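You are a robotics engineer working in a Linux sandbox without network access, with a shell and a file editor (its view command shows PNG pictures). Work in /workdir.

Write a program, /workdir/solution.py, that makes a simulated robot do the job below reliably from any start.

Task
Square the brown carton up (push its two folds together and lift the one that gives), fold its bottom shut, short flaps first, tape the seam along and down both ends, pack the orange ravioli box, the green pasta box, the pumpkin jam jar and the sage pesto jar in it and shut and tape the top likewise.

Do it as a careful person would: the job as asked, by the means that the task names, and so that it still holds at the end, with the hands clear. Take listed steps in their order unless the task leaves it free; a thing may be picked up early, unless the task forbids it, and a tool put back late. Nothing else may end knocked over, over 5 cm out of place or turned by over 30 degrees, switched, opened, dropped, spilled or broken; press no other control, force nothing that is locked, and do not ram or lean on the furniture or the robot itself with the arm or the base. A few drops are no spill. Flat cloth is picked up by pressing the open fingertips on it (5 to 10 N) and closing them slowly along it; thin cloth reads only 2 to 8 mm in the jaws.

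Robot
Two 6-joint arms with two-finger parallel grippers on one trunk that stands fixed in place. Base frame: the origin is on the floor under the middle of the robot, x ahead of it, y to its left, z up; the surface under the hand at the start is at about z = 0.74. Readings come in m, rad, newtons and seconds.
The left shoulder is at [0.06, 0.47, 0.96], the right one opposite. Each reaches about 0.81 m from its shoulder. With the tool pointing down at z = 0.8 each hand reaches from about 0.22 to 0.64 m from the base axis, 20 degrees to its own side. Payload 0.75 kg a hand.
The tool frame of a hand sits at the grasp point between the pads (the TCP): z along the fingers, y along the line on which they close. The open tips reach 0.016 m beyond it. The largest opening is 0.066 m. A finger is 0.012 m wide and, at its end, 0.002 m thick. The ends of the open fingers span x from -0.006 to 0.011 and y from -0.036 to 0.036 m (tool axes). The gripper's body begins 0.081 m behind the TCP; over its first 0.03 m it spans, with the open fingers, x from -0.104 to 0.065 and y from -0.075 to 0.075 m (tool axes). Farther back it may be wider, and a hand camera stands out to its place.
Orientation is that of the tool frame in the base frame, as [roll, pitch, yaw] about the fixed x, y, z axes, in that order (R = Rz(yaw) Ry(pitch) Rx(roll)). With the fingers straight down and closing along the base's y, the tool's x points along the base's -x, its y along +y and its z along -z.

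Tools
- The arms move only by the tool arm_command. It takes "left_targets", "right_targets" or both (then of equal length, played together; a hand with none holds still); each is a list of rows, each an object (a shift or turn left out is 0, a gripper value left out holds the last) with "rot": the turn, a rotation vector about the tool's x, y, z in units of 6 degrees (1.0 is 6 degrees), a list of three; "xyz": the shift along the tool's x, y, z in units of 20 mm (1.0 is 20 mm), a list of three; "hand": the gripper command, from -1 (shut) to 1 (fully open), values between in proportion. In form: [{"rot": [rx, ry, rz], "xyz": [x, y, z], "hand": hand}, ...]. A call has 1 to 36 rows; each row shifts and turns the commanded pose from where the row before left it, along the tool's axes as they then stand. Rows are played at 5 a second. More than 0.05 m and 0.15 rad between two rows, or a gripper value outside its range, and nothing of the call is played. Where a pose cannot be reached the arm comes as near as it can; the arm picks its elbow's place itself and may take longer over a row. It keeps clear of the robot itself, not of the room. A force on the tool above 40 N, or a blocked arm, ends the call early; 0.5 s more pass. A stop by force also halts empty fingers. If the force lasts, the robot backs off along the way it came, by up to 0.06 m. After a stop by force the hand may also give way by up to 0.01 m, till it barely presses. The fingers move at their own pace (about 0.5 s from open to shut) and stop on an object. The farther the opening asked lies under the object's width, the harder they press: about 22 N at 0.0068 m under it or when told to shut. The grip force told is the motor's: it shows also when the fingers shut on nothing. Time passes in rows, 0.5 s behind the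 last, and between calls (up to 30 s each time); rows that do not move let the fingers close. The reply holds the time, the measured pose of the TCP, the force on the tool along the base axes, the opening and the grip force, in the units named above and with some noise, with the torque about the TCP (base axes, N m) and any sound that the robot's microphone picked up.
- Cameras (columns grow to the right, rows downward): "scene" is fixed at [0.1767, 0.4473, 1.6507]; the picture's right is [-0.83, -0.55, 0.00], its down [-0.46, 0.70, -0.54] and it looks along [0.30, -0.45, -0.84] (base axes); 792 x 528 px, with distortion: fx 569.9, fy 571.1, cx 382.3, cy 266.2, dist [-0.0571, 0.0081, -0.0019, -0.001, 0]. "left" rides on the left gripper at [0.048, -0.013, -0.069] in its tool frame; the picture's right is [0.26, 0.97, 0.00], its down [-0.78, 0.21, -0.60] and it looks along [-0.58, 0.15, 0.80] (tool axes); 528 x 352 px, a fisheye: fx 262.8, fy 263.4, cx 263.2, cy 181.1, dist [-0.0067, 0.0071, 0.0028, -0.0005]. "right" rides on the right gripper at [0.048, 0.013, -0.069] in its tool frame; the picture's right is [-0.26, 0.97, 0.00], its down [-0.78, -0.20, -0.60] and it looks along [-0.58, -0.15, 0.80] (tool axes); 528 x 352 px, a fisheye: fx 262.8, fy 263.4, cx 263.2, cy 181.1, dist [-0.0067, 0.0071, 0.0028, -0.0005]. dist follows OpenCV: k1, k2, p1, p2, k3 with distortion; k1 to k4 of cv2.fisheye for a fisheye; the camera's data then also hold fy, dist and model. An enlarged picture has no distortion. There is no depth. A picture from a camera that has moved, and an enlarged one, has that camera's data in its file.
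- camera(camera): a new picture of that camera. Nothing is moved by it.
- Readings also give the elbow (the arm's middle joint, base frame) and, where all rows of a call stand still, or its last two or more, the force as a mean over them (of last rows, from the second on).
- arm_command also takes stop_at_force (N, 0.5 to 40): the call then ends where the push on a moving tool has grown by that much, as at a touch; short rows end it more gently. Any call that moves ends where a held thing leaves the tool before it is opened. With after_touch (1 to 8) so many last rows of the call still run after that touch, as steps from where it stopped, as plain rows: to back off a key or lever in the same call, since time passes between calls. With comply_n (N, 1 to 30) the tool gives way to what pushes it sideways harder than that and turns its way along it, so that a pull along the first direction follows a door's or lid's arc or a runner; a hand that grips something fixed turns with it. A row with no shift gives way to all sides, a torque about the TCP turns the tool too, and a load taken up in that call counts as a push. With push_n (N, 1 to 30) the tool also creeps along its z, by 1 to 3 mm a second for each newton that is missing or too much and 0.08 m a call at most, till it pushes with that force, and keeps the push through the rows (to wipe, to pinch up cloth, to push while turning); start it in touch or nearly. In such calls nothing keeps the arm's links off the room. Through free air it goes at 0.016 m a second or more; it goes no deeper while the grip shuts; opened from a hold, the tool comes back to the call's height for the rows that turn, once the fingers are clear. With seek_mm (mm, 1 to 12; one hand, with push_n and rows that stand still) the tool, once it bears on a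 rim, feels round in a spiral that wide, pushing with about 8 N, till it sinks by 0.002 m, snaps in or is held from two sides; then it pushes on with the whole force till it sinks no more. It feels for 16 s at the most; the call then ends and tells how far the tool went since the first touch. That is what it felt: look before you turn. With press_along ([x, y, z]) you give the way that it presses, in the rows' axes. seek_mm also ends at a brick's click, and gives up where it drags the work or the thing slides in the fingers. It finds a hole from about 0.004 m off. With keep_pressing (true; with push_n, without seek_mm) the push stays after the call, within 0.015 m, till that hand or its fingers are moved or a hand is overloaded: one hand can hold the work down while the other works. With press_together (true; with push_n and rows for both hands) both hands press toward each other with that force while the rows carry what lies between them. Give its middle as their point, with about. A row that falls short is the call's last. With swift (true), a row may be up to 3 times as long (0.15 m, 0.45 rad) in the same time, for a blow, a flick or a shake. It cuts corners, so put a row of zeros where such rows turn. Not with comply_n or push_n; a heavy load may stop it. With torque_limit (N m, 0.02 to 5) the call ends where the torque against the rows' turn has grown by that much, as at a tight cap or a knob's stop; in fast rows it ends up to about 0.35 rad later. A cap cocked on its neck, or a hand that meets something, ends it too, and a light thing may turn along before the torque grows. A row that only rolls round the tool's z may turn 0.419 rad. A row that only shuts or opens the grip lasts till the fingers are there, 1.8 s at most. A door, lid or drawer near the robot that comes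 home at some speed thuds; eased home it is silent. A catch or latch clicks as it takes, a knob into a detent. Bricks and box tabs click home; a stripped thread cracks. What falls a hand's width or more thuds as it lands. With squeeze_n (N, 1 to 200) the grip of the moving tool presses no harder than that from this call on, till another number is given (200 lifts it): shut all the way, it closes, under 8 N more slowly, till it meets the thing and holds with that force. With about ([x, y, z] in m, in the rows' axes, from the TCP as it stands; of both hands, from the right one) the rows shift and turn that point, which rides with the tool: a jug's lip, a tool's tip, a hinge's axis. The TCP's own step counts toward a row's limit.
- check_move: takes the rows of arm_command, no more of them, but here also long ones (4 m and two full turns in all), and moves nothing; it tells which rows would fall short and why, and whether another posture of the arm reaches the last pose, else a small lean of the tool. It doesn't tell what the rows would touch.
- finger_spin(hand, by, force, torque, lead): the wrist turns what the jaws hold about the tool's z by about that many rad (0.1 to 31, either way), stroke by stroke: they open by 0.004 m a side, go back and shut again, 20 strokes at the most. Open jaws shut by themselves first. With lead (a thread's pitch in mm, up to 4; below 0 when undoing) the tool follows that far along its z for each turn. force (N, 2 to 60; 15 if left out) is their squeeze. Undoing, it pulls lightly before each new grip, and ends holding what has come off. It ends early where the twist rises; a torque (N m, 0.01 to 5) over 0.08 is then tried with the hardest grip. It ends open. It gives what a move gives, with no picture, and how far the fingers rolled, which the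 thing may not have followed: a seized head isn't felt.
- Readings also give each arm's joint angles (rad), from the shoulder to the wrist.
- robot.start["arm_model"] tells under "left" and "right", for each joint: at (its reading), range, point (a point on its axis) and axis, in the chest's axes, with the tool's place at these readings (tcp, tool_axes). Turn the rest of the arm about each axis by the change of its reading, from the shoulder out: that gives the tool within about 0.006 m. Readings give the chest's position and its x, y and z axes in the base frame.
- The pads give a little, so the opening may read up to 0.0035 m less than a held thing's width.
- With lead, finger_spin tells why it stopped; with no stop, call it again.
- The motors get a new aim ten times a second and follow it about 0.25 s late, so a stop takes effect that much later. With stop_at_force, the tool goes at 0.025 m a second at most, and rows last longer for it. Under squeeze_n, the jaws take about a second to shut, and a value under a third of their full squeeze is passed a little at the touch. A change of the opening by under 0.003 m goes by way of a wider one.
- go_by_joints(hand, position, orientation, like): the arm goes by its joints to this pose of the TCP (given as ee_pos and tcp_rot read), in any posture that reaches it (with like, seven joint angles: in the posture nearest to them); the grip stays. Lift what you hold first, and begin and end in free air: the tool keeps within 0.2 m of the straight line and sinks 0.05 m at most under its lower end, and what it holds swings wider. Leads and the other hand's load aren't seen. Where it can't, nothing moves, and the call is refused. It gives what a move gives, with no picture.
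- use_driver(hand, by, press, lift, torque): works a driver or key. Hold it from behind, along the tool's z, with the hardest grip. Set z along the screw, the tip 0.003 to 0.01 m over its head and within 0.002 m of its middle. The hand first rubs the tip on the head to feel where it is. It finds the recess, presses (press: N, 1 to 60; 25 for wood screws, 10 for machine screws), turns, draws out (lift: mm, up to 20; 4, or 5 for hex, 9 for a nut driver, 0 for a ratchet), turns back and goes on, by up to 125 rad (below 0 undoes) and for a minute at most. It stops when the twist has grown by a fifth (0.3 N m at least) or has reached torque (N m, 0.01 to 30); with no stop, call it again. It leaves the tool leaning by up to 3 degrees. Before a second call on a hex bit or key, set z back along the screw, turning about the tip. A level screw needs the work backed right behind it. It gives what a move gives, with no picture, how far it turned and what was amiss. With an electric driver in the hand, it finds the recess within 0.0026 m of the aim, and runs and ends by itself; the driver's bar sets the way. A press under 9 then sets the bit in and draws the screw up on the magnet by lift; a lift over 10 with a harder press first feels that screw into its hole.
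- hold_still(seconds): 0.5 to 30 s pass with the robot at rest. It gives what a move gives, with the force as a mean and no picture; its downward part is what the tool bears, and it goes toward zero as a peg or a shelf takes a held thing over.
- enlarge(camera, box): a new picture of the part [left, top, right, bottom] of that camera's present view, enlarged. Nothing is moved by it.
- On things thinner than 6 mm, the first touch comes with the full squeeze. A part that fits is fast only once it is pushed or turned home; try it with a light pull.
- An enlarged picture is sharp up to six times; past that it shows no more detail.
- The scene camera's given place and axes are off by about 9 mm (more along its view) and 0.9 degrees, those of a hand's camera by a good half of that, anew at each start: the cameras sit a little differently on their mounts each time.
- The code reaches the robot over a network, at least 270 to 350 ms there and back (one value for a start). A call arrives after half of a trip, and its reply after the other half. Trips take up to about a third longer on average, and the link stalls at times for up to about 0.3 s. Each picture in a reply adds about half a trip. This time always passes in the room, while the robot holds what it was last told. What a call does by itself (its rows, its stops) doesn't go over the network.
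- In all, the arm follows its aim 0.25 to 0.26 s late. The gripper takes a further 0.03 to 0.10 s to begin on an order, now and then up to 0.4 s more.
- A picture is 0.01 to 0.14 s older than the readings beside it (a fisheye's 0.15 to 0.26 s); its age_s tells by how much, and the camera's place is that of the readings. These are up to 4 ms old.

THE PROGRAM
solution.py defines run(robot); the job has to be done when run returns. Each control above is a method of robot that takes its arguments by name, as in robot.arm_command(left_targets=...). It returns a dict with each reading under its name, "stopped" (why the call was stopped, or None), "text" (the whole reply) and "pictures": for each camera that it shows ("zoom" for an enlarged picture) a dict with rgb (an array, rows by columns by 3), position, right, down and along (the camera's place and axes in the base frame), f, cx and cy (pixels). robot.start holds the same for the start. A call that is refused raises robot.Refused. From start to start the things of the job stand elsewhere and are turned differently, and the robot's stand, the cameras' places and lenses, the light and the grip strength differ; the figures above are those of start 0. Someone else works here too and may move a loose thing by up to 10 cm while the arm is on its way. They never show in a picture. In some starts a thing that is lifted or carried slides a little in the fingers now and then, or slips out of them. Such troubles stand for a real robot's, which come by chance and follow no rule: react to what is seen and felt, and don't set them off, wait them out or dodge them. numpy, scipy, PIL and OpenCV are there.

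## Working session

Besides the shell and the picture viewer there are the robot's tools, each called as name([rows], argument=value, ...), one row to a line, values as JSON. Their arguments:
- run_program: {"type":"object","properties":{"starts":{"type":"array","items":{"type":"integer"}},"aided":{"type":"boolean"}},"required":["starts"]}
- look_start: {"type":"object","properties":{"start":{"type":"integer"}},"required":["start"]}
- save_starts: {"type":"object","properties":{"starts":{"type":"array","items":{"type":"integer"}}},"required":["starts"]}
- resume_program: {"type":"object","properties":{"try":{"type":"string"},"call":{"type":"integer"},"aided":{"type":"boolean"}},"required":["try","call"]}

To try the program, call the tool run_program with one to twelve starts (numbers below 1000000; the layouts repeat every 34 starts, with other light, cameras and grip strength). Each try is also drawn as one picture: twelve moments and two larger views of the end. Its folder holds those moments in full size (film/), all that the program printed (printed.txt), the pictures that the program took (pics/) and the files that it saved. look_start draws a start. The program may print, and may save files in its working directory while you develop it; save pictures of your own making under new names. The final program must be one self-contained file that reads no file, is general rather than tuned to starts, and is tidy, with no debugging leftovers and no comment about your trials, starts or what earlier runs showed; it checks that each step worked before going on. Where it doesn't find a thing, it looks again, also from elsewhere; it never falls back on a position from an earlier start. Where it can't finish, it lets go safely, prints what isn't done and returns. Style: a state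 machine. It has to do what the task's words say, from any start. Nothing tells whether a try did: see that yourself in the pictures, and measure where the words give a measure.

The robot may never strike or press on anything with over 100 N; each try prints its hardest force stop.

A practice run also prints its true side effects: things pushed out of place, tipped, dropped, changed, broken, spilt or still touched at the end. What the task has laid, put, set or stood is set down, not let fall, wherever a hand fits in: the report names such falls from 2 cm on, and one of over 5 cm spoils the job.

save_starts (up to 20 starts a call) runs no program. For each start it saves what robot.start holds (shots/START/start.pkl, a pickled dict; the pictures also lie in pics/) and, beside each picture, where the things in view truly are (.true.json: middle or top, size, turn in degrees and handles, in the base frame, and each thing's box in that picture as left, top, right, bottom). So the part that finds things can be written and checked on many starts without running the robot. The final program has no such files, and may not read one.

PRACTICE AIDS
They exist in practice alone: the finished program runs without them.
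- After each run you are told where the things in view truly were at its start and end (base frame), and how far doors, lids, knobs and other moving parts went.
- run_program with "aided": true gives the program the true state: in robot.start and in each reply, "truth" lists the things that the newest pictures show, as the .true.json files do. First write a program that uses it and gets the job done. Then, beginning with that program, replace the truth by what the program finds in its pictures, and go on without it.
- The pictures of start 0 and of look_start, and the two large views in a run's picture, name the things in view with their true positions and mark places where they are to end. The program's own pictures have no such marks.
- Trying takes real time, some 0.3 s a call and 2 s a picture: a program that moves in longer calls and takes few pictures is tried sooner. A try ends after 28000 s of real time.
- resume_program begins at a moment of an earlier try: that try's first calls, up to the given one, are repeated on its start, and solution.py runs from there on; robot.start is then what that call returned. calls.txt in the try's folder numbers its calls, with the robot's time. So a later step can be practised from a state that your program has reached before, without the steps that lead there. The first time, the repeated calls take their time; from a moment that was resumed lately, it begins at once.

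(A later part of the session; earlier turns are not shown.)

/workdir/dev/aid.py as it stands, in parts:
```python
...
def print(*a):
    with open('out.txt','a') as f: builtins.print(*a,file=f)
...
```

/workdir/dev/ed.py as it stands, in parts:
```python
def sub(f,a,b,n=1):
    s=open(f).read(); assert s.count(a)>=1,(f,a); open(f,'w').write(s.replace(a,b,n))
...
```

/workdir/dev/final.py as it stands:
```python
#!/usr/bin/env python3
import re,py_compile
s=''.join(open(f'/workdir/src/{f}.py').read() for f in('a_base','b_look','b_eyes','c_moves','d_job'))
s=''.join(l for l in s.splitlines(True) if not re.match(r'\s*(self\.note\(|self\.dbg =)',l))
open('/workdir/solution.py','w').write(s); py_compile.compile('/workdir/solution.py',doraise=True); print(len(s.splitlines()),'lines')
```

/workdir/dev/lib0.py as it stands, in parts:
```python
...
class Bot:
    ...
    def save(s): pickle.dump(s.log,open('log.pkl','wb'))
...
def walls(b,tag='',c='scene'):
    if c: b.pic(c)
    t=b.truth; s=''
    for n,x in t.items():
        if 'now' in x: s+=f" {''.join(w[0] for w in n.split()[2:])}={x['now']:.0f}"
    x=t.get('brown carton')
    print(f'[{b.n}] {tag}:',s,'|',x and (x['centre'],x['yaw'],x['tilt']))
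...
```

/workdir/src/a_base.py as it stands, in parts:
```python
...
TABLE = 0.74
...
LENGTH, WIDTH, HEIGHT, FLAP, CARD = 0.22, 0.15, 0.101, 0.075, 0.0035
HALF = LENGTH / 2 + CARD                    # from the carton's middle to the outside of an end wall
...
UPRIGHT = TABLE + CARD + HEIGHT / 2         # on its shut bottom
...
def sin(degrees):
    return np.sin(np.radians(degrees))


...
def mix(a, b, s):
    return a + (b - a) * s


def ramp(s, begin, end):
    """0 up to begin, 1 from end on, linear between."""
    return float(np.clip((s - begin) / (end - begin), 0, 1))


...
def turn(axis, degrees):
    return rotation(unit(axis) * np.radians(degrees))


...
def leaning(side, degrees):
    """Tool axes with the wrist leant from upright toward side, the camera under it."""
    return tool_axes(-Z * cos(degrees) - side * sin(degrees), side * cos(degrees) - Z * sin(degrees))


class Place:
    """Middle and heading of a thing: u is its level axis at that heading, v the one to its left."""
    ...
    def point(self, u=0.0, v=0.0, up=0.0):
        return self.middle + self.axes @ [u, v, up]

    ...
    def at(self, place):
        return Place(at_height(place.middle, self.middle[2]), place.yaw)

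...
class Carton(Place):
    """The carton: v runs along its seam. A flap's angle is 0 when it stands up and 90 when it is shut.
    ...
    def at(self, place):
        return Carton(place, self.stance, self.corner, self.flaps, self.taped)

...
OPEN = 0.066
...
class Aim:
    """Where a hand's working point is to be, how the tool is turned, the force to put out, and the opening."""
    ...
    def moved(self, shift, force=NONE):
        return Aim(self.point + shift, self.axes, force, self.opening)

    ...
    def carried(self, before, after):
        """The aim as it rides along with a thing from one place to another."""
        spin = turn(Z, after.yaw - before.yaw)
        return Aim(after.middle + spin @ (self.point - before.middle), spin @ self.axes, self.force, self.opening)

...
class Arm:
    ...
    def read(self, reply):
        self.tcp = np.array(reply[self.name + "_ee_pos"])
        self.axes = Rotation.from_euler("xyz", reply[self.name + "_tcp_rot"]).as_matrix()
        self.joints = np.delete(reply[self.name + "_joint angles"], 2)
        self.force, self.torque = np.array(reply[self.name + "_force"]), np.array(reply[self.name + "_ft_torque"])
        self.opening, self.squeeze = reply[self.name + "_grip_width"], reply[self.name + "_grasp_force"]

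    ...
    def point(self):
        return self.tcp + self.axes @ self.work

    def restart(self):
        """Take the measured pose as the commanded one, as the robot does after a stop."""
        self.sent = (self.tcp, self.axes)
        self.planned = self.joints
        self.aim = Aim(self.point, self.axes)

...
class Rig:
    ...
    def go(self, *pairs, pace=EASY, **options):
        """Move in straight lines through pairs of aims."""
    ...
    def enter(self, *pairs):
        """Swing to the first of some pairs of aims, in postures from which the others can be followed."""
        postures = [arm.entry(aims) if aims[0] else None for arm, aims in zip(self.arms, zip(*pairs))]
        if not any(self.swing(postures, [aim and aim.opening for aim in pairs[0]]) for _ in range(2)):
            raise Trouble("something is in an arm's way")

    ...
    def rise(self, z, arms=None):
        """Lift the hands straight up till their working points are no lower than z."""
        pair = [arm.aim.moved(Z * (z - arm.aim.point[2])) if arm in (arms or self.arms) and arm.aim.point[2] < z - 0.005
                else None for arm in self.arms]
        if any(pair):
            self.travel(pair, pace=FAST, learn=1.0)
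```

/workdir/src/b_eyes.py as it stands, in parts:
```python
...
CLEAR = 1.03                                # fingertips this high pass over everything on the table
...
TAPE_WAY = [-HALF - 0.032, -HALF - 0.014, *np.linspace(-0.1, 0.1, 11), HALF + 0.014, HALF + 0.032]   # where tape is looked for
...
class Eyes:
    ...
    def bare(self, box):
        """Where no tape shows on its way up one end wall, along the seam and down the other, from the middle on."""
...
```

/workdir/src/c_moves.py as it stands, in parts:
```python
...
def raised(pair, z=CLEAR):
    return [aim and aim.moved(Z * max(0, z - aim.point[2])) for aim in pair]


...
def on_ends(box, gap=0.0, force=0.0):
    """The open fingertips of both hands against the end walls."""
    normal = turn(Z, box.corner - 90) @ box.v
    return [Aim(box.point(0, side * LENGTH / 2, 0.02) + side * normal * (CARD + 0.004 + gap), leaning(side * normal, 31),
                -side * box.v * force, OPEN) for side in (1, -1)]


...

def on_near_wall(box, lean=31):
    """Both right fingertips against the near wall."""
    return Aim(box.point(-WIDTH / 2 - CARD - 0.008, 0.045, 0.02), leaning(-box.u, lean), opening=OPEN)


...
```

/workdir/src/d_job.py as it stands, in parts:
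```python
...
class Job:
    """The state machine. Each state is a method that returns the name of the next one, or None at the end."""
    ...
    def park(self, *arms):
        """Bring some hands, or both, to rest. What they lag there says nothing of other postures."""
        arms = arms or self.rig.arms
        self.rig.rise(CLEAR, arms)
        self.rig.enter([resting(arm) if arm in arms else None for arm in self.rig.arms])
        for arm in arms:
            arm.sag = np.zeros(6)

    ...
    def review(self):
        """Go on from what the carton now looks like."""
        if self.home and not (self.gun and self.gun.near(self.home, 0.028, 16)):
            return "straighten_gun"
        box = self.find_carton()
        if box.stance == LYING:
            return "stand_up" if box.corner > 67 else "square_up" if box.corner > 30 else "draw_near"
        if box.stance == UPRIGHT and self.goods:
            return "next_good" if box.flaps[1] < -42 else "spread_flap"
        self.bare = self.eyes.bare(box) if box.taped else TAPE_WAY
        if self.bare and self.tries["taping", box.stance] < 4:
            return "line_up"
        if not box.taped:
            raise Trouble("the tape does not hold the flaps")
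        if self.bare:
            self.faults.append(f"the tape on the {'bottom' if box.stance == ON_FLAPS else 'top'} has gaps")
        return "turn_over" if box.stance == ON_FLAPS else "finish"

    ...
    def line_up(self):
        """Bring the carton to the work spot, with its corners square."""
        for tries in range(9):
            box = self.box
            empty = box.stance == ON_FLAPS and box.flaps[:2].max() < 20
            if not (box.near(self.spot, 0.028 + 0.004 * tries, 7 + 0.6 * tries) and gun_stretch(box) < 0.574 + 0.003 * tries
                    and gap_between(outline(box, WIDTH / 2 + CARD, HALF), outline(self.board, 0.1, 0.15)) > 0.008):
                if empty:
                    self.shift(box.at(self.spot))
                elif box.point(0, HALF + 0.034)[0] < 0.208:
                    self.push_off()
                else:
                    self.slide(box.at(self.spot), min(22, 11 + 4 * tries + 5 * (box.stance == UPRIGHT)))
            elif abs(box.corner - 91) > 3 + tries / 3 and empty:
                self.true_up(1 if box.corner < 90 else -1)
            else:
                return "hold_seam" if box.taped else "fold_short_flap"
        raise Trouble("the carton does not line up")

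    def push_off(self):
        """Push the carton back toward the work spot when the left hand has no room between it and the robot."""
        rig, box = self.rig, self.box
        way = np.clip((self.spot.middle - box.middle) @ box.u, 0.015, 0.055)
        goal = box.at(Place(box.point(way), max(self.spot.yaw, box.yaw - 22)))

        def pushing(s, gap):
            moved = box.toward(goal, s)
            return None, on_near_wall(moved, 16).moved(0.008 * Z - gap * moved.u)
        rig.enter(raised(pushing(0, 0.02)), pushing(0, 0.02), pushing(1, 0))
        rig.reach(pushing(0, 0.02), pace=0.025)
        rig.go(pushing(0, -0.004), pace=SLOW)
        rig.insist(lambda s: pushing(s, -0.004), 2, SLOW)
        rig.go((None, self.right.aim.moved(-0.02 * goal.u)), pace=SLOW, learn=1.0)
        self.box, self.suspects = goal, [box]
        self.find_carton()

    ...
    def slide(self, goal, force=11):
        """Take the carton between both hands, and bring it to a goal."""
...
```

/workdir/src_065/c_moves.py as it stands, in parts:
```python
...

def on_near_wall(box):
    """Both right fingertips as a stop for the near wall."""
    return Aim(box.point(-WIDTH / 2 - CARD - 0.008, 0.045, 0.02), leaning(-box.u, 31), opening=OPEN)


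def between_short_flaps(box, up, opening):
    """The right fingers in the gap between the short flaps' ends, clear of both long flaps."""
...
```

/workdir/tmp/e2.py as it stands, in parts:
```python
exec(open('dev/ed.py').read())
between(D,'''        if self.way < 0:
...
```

View /workdir/tmp/a.png

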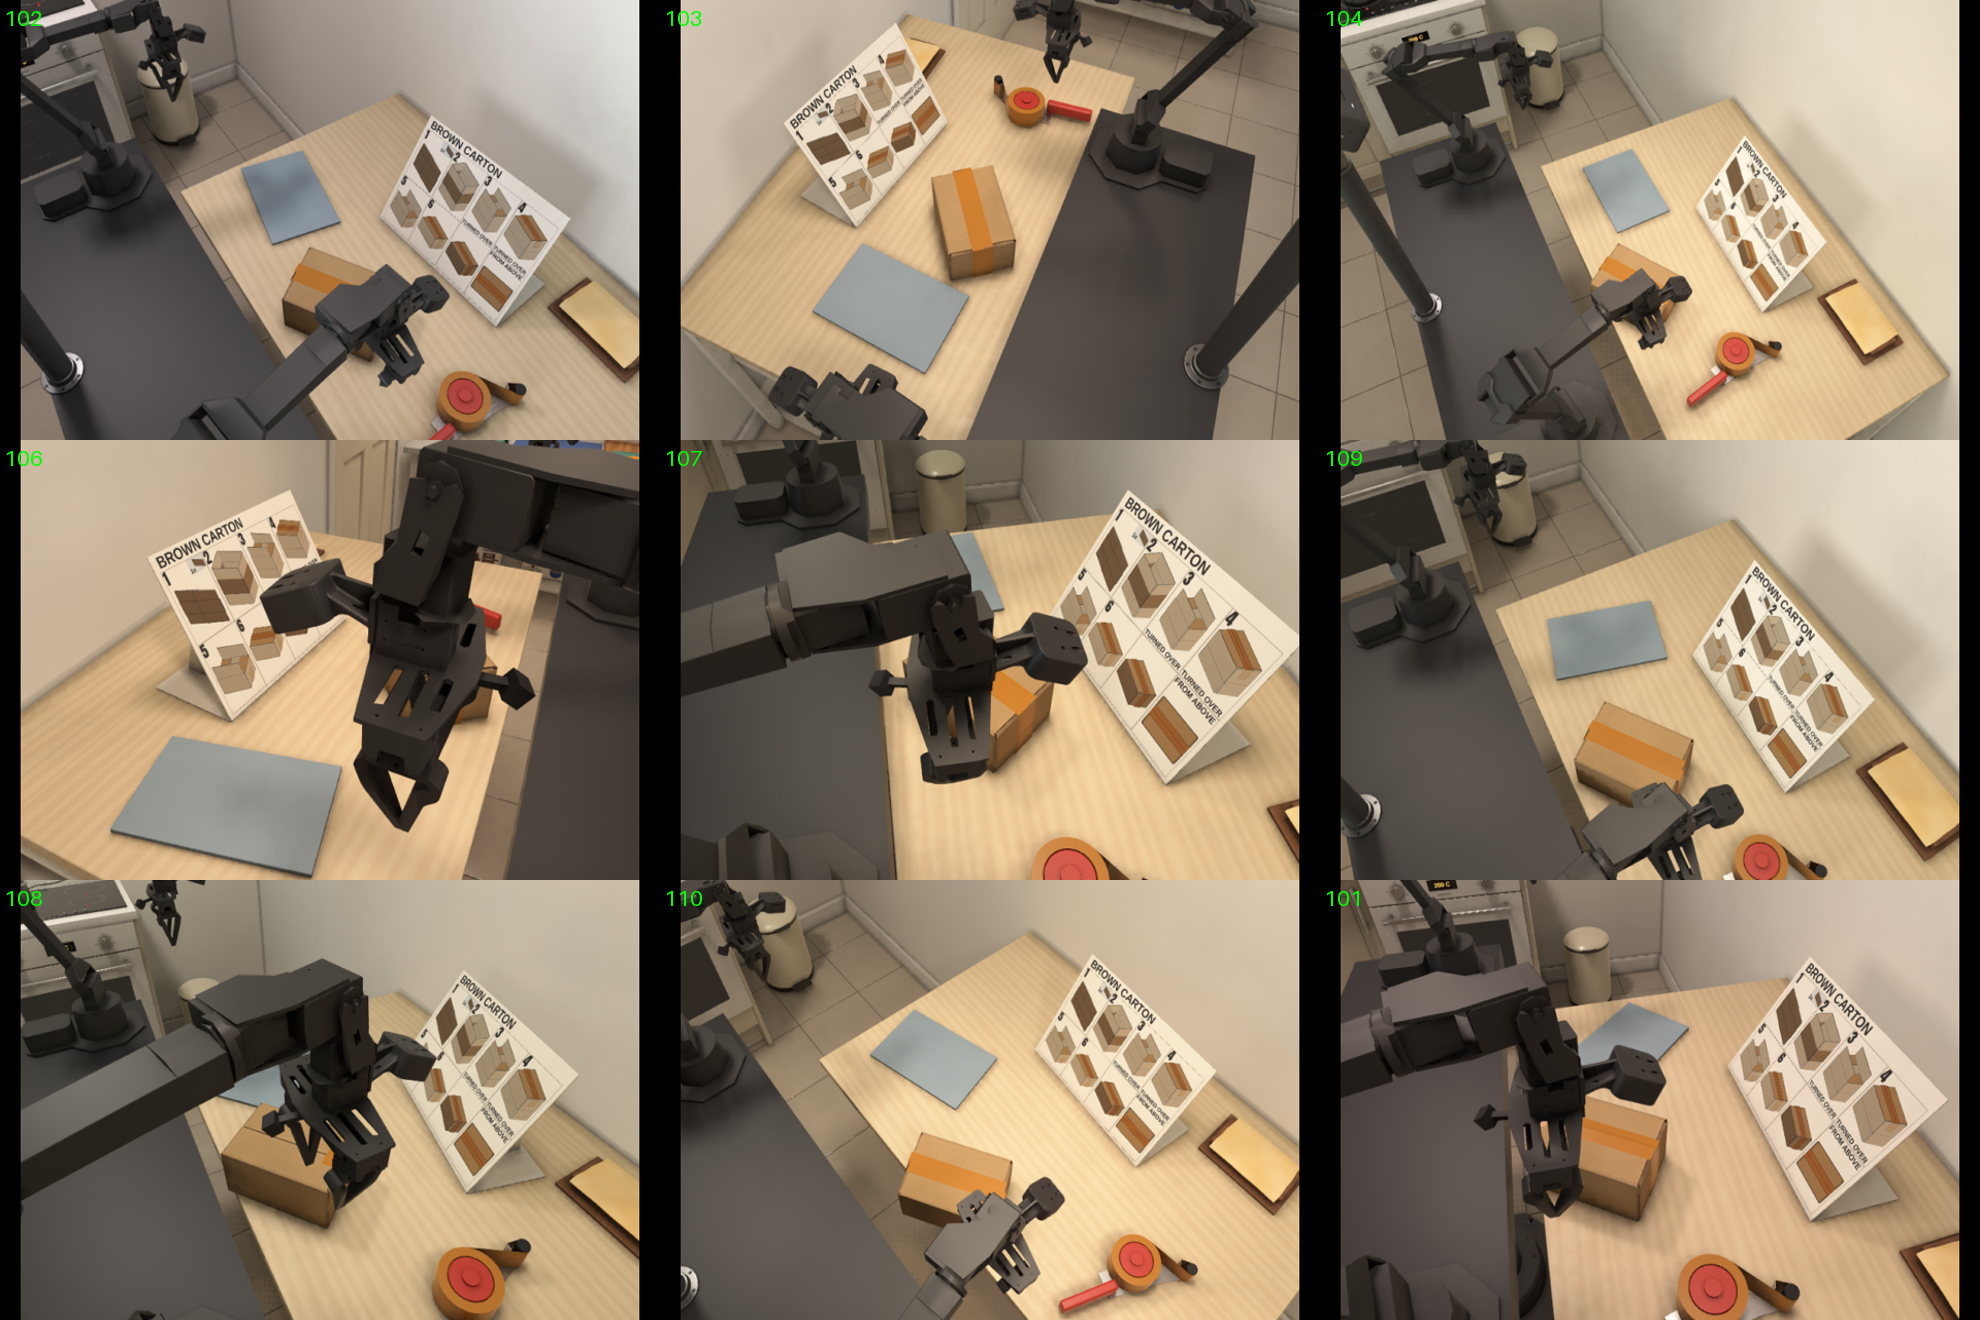

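```bash
cd /workdir; cp -r src src_068; cat > tmp/e.py <<'E'
exec(open('dev/ed.py').read())
sub(C,'''def on_near_wall(box, lean=31):
    """Both right fingertips against the near wall."""
    return Aim(box.point(-WIDTH / 2 - CARD - 0.008, 0.045, 0.02), leaning(-box.u, lean), opening=OPEN)''',
'''def on_near_wall(box):
    """Both right fingertips against the near wall; on the low, upright carton they keep off the robot's body."""
    across, along, up, lean = -WIDTH / 2 - CARD - 0.008, 0.045, 0.02, 31
    if box.stance == UPRIGHT:
        along, up, lean = np.clip((box.point(across)[0] - 0.25) / max(0.3, sin(box.yaw)), -0.015, along), 0.03, 14
    return Aim(box.point(across, along, up), leaning(-box.u, lean), opening=OPEN)''')
sub(D,'elif box.point(0, HALF + 0.034)[0] < 0.208:','elif box.stance == UPRIGHT and box.point(0, HALF + 0.034)[0] < 0.218:')
sub(D,'max(self.spot.yaw, box.yaw - 22)','np.clip(self.spot.yaw, box.yaw - 22, box.yaw)')
sub(D,'on_near_wall(moved, 16).moved(0.008 * Z - gap * moved.u)','on_near_wall(box).carried(box, moved).moved(-gap * moved.u)')
sub(D,'''        self.bare = self.eyes.bare(box) if box.taped else TAPE_WAY
''','''        box.taped = box.taped or box.flaps[:2].min() > 82       # only tape keeps them from springing up
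        self.bare = self.eyes.bare(box) if box.taped else TAPE_WAY
''')
E
python3 tmp/e.py; grep -n -A5 "def carried" src/a_base.py; cat > tmp/t.py <<'E'
def run(robot):
    job=Job(robot); rig=job.rig; job.park(); job.spot=Place([0.345,-0.15,TABLE],44); job.find_carton=lambda *a: job.box
    for x,y,yaw in ((0.306,-0.148,48),(0.317,-0.15,50),(0.312,-0.218,70)):
        job.box=Carton(Place([x,y,UPRIGHT],yaw),UPRIGHT,90,[0,0,80,80])
        try: job.push_off(); print('push ok',x,y,yaw,mm(job.box.middle),job.box.yaw,mm(job.box.point(0,HALF+0.034)))
        except Trouble as t: print('push',x,y,yaw,t); job.right.restart()
        rig.rise(CLEAR)
    job.park(job.right)
    wide=[on_ends(Carton(Place([0.325,-0.135,UPRIGHT],46),UPRIGHT),0.03)[0],None]
    rig.enter(raised(wide),wide); print('left at threshold',mm(wide[0].point),rig.go(wide,pace=0.025,learn=1.0),rig.go(wide))
    raise RuntimeError('reach test only')
E
./mk tmp/t.py; python3 - <<'E'
from PIL import Image, ImageDraw
import glob
S=[102,103,104,106,107,109]
W=Image.new('RGB',(4*480,3*320))
for j,s in enumerate(S):
    fs=sorted(glob.glob(f'runs/068_start{s}/pics/*.png'),key=lambda f:int(f.split('/')[-1].split('_')[0]))[-2:]
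    for k,f in enumerate(fs):
        im=Image.open(f).convert('RGB').resize((480,320)); ImageDraw.Draw(im).text((4,4),str(s),fill=(0,255,0),font_size=20); n=2*j+k; W.paste(im,((n%4)*480,(n//4)*320))
W.save('tmp/a.png')
E
```

```text
205:    def carried(self, before, after):
206-        """The aim as it rides along with a thing from one place to another."""
207-        spin = turn(Z, after.yaw - before.yaw)
208-        return Aim(after.middle + spin @ (self.point - before.middle), spin @ self.axes, self.force, self.opening)
209-
210-    def toward(self, other, s):
```

run_program(starts=[40], aided=true)

```text
start 40: the program crashed; ended at 56 s after 31 calls; force stops 0; side effects: none; picture: runs/069_start40/film.png
truly, at the start (base frame, m): brown carton middle [0.398, -0.121, 0.742], turned -104.0 degrees; orange ravioli box middle [0.371, 0.139, 0.768], turned 132.0 degrees; brown carton inside top [0.354, -0.111, 0.818], turned -104.0 degrees; green pasta box middle [0.442, 0.202, 0.768], turned 132.0 degrees; pumpkin jam jar middle [0.552, 0.237, 0.772], turned 132.0 degrees; sage pesto jar middle [0.488, 0.308, 0.772], turned 132.0 degrees; brown carton left bottom flap middle [0.323, -0.067, 0.748], turned to 0.0 degrees (shut 90.0, open 0.0); brown carton front bottom flap middle [0.311, -0.1, 0.742], turned to 0.0 degrees (shut 90.0, open 0.0); brown carton left wall middle [0.406, -0.087, 0.748], turned to 2.0 degrees (shut 90.0, open 0.0); gift board middle [0.449, 0.209, 0.744], turned 132.0 degrees; brown carton back bottom flap middle [0.276, -0.246, 0.751], turned to 0.0 degrees (shut 90.0, open 0.0); brown carton left top flap middle [0.489, -0.107, 0.748], turned to 0.0 degrees (shut 90.0, open 0.0); brown carton back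 wall middle [0.362, -0.267, 0.751], turned to 178.0 degrees (shut 90.0, open 0.0); brown carton front top flap middle [0.484, -0.142, 0.742], turned to 0.0 degrees (shut 90.0, open 0.0); brown carton back top flap middle [0.449, -0.288, 0.751], turned to 0.0 degrees (shut 90.0, open 0.0)
truly, at the end (base frame, m): brown carton middle [0.398, -0.121, 0.742], turned -104.0 degrees; orange ravioli box middle [0.371, 0.139, 0.768], turned 132.0 degrees; brown carton inside top [0.354, -0.111, 0.818], turned -104.0 degrees; green pasta box middle [0.442, 0.202, 0.768], turned 132.0 degrees; pumpkin jam jar middle [0.552, 0.237, 0.772], turned 132.0 degrees; sage pesto jar middle [0.488, 0.308, 0.772], turned 132.0 degrees; brown carton left bottom flap middle [0.323, -0.067, 0.748], turned to 0.0 degrees (shut 90.0, open 0.0); brown carton front bottom flap middle [0.311, -0.1, 0.742], turned to 0.0 degrees (shut 90.0, open 0.0); brown carton left wall middle [0.406, -0.087, 0.748], turned to 2.0 degrees (shut 90.0, open 0.0); brown carton back bottom flap middle [0.276, -0.246, 0.751], turned to 0.0 degrees (shut 90.0, open 0.0); brown carton back wall middle [0.362, -0.267, 0.751], turned to 178.0 degrees (shut 90.0, open 0.0); brown carton left top flap middle [0.489, -0.107, 0.748], turned to 0.0 degrees (shut 90.0, open 0.0); brown carton front top flap middle [0.484, -0.142, 0.742], turned to 0.0 degrees (shut 90.0, open 0.0); brown carton back top flap middle [0.449, -0.288, 0.751], turned to 0.0 degrees (shut 90.0, open 0.0); gift board middle [0.449, 0.209, 0.744], turned 132.0 degrees; red tape gun middle [0.454, -0.527, 0.769], turned 26.0 degrees
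truly, parts that move: brown carton left bottom flap turns from 90 (shut) to 0 (open) degrees: 0 at the start, 0 to 0 on the way, 0 at the end; brown carton front bottom flap turns from 90 (shut) to 0 (open) degrees: 0 at the start, 0 to 0 on the way, 0 at the end; brown carton left wall turns from 90 (shut) to 0 (open) degrees: 2 at the start, 2 to 2 on the way, 2 at the end; brown carton back bottom flap turns from 90 (shut) to 0 (open) degrees: 0 at the start, 0 to 0 on the way, 0 at the end; brown carton left top flap turns from 90 (shut) to 0 (open) degrees: 0 at the start, 0 to 0 on the way, 0 at the end; brown carton back wall turns from 90 (shut) to 0 (open) degrees: 178 at the start, 178 to 178 on the way, 178 at the end; brown carton front top flap turns from 90 (shut) to 0 (open) degrees: 0 at the start, 0 to 0 on the way, 0 at the end; brown carton back top flap turns from 90 (shut) to 0 (open) degrees: 0 at the start, 0 to 0 on the way, 0 at the end
Traceback (most recent call last):
  File "solution.py", line 2352, in run
    raise RuntimeError('reach test only')
RuntimeError: reach test only
```

```bash
cd /workdir; cut -c1-170 runs/069_start40/out.txt; python3 dev/final.py
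```

```text
push ok 0.306 -0.148 48 [ 322 -130  794] 44.0 [220 -24 794]
push ok 0.317 -0.15 50 [ 329 -136  794] 44.0 [226 -30 794]
push ok 0.312 -0.218 70 [ 331 -166  794] 48.0 [221 -68 794]
  ! 30 ["left hand out of reach, approached as far as the arm can: row 9 (row 9: the arm would meet the robot's body; short by 0.009 m and 0.0 rad)"] 
  ! 31 ["left hand out of reach, approached as far as the arm can: row 1 (row 1: the arm would meet the robot's body; short by 0.012 m and 0.017 rad)"] 
left at threshold [219 -33 814] False False
2170 lines
```

View /workdir/tmp/a.png

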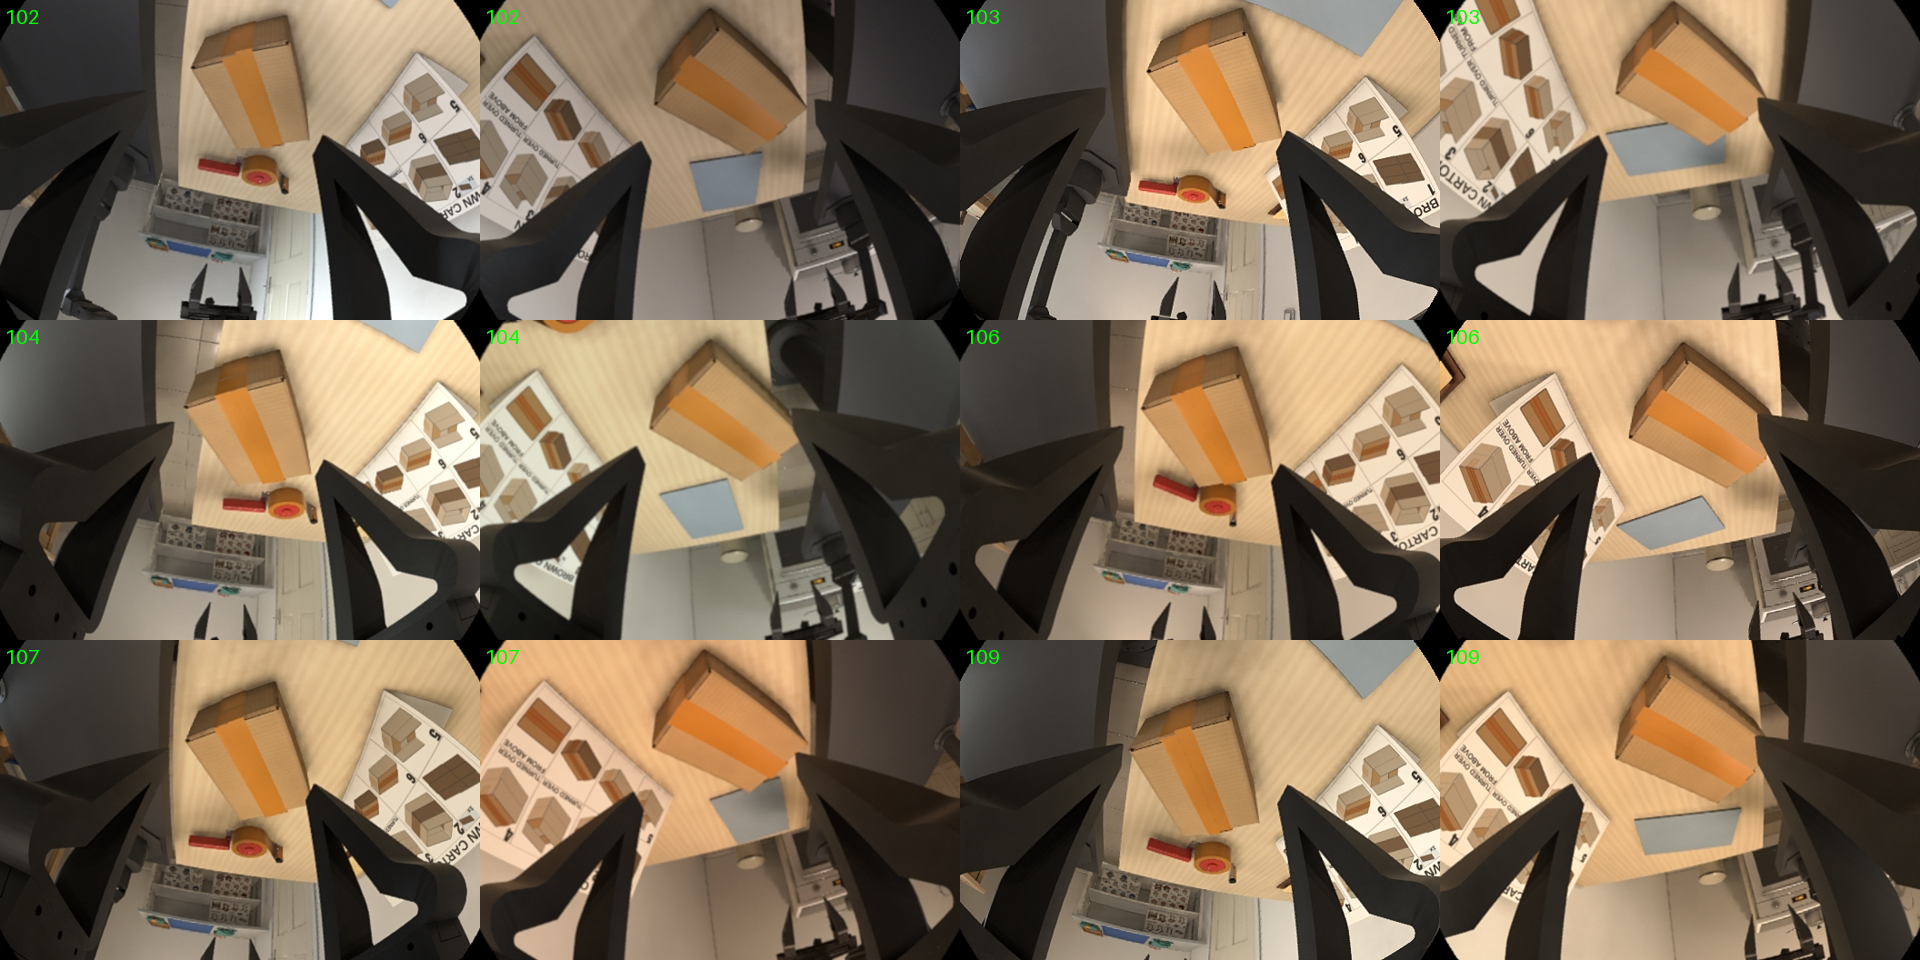

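```bash
cd /workdir; cat > tmp/e.py <<'E'
exec(open('dev/ed.py').read())
sub(C,'''    """The open fingertips of both hands against the end walls."""
    normal = turn(Z, box.corner - 90) @ box.v
    return [Aim(box.point(0, side * LENGTH / 2, 0.02) + side * normal * (CARD + 0.004 + gap), leaning(side * normal, 31),
                -side * box.v * force, OPEN) for side in (1, -1)]''',
'''    """The open fingertips of both hands against the end walls, the left ones steeper if the robot's body is close."""
    normal = turn(Z, box.corner - 90) @ box.v
    close = ramp(box.point(0, HALF)[0], 0.28, 0.255) * (box.stance == UPRIGHT and box.flaps[2] > 64)
    return [Aim(box.point(0, side * LENGTH / 2, 0.02) + side * normal * (CARD + 0.004 + gap), leaning(side * normal, lean),
                -side * box.v * force, OPEN) for side, lean in ((1, mix(31, 14, close)), (-1, 31))]''')
E
python3 tmp/e.py; grep -n -A3 "^def ramp" src/a_base.py; cat > tmp/t.py <<'E'
def run(robot):
    job=Job(robot); rig=job.rig; job.park(); job.spot=Place([0.35,-0.15,TABLE],44); job.find_carton=lambda *a: job.box
    for x,y,yaw in ((0.325,-0.135,46),(0.331,-0.166,49)):
        job.box=Carton(Place([x,y,UPRIGHT],yaw),UPRIGHT,90,[0,0,80,80])
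        try: job.slide(job.box.at(job.spot)); print('slide ok',x,y,yaw)
        except Trouble as t: print('slide',x,y,yaw,t); job.left.restart(); job.right.restart()
        rig.rise(CLEAR)
    raise RuntimeError('reach test only')
E
./mk tmp/t.py
```

```text
68:def ramp(s, begin, end):
69-    """0 up to begin, 1 from end on, linear between."""
70-    return float(np.clip((s - begin) / (end - begin), 0, 1))
71-
```

run_program(starts=[40], aided=true)

```text
start 40: the program crashed; ended at 40 s after 22 calls; force stops 0; side effects: none; picture: runs/070_start40/film.png
truly, at the start (base frame, m): brown carton middle [0.398, -0.121, 0.742], turned -104.0 degrees; orange ravioli box middle [0.371, 0.139, 0.768], turned 132.0 degrees; brown carton inside top [0.354, -0.111, 0.818], turned -104.0 degrees; green pasta box middle [0.442, 0.202, 0.768], turned 132.0 degrees; pumpkin jam jar middle [0.552, 0.237, 0.772], turned 132.0 degrees; sage pesto jar middle [0.488, 0.308, 0.772], turned 132.0 degrees; brown carton left bottom flap middle [0.323, -0.067, 0.748], turned to 0.0 degrees (shut 90.0, open 0.0); brown carton front bottom flap middle [0.311, -0.1, 0.742], turned to 0.0 degrees (shut 90.0, open 0.0); brown carton left wall middle [0.406, -0.087, 0.748], turned to 2.0 degrees (shut 90.0, open 0.0); gift board middle [0.449, 0.209, 0.744], turned 132.0 degrees; brown carton back bottom flap middle [0.276, -0.246, 0.751], turned to 0.0 degrees (shut 90.0, open 0.0); brown carton left top flap middle [0.489, -0.107, 0.748], turned to 0.0 degrees (shut 90.0, open 0.0); brown carton back wall middle [0.362, -0.267, 0.751], turned to 178.0 degrees (shut 90.0, open 0.0); brown carton front top flap middle [0.484, -0.142, 0.742], turned to 0.0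 degrees (shut 90.0, open 0.0); brown carton back top flap middle [0.449, -0.288, 0.751], turned to 0.0 degrees (shut 90.0, open 0.0)
truly, at the end (base frame, m): brown carton middle [0.398, -0.121, 0.742], turned -104.0 degrees; orange ravioli box middle [0.371, 0.139, 0.768], turned 132.0 degrees; brown carton inside top [0.354, -0.111, 0.818], turned -104.0 degrees; green pasta box middle [0.442, 0.202, 0.768], turned 132.0 degrees; pumpkin jam jar middle [0.552, 0.237, 0.772], turned 132.0 degrees; sage pesto jar middle [0.488, 0.308, 0.772], turned 132.0 degrees; brown carton back top flap middle [0.449, -0.288, 0.751], turned to 0.0 degrees (shut 90.0, open 0.0); brown carton back wall middle [0.362, -0.267, 0.751], turned to 178.0 degrees (shut 90.0, open 0.0); brown carton left bottom flap middle [0.323, -0.067, 0.748], turned to 0.0 degrees (shut 90.0, open 0.0); brown carton front bottom flap middle [0.311, -0.1, 0.742], turned to 0.0 degrees (shut 90.0, open 0.0); brown carton front top flap middle [0.484, -0.142, 0.742], turned to 0.0 degrees (shut 90.0, open 0.0); brown carton left top flap middle [0.489, -0.107, 0.748], turned to 0.0 degrees (shut 90.0, open 0.0); brown carton back bottom flap middle [0.276, -0.246, 0.751], turned to 0.0 degrees (shut 90.0, open 0.0); brown carton left wall middle [0.406, -0.087, 0.748], turned to 2.0 degrees (shut 90.0, open 0.0); red tape gun middle [0.454, -0.527, 0.769], turned 26.0 degrees; carton leaflet middle [0.791, -0.174, 0.873], turned -105.0 degrees
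truly, parts that move: brown carton left bottom flap turns from 90 (shut) to 0 (open) degrees: 0 at the start, 0 to 0 on the way, 0 at the end; brown carton front bottom flap turns from 90 (shut) to 0 (open) degrees: 0 at the start, 0 to 0 on the way, 0 at the end; brown carton left wall turns from 90 (shut) to 0 (open) degrees: 2 at the start, 2 to 2 on the way, 2 at the end; brown carton back bottom flap turns from 90 (shut) to 0 (open) degrees: 0 at the start, 0 to 0 on the way, 0 at the end; brown carton left top flap turns from 90 (shut) to 0 (open) degrees: 0 at the start, 0 to 0 on the way, 0 at the end; brown carton back wall turns from 90 (shut) to 0 (open) degrees: 178 at the start, 178 to 178 on the way, 178 at the end; brown carton front top flap turns from 90 (shut) to 0 (open) degrees: 0 at the start, 0 to 0 on the way, 0 at the end; brown carton back top flap turns from 90 (shut) to 0 (open) degrees: 0 at the start, 0 to 0 on the way, 0 at the end
Traceback (most recent call last):
  File "solution.py", line 2350, in run
    raise RuntimeError('reach test only')
RuntimeError: reach test only
```

```bash
cd /workdir; cut -c1-170 runs/070_start40/out.txt; python3 dev/final.py; echo stale > tmp/out.txt; timeout 90 python3 dev/fake.py 16 2>&1 | tail -2 | cut -c1-160; grep -c "development only\|reach test\|self.note\|self.dbg" solution.py; diff runs/068_start102/solution.py solution.py
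```

```text
[7] clamped -17 e [10 -9  7] [-12   9   4]
[10] slid e [-2  1  1] [3 1 6]
slide ok 0.325 -0.135 46
[17] clamped -16 e [11 -8  8] [-10   7   1]
[20] slid e [ 1  1 -2] [4 1 7]
slide ok 0.331 -0.166 49
2171 lines
FAKE 16 left flip 1229 [ 0.23 -0.48  2.01 -0.    1.61  0.23]
FAKE 16 done 3454 s 2237 calls stale
0
1129c1129
<     """The open fingertips of both hands against the end walls."""
---
>     """The open fingertips of both hands against the end walls, the left ones steeper if the robot's body is close."""
1131,1132c1131,1133
<     return [Aim(box.point(0, side * LENGTH / 2, 0.02) + side * normal * (CARD + 0.004 + gap), leaning(side * normal, 31),
<                 -side * box.v * force, OPEN) for side in (1, -1)]
---
>     close = ramp(box.point(0, HALF)[0], 0.28, 0.255) * (box.stance == UPRIGHT and box.flaps[2] > 64)
>     return [Aim(box.point(0, side * LENGTH / 2, 0.02) + side * normal * (CARD + 0.004 + gap), leaning(side * normal, lean),
>                 -side * box.v * force, OPEN) for side, lean in ((1, mix(31, 14, close)), (-1, 31))]
1185,1187c1186,1191
< def on_near_wall(box, lean=31):
<     """Both right fingertips against the near wall."""
<     return Aim(box.point(-WIDTH / 2 - CARD - 0.008, 0.045, 0.02), leaning(-box.u, lean), opening=OPEN)
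---
> def on_near_wall(box):
>     """Both right fingertips against the near wall; on the low, upright carton they keep off the robot's body."""
>     across, along, up, lean = -WIDTH / 2 - CARD - 0.008, 0.045, 0.02, 31
>     if box.stance == UPRIGHT:
>         along, up, lean = np.clip((box.point(across)[0] - 0.25) / max(0.3, sin(box.yaw)), -0.015, along), 0.03, 14
>     return Aim(box.point(across, along, up), leaning(-box.u, lean), opening=OPEN)
1358a1363
>         box.taped = box.taped or box.flaps[:2].min() > 82       # only tape keeps them from springing up
1545c1550
<                 elif box.point(0, HALF + 0.034)[0] < 0.208:
---
>                 elif box.stance == UPRIGHT and box.point(0, HALF + 0.034)[0] < 0.218:
1559c1564
<         goal = box.at(Place(box.point(way), max(self.spot.yaw, box.yaw - 22)))
---
>         goal = box.at(Place(box.point(way), np.clip(self.spot.yaw, box.yaw - 22, box.yaw)))
1563c1568
<             return None, on_near_wall(moved, 16).moved(0.008 * Z - gap * moved.u)
---
>             return None, on_near_wall(box).carried(box, moved).moved(-gap * moved.u)
```

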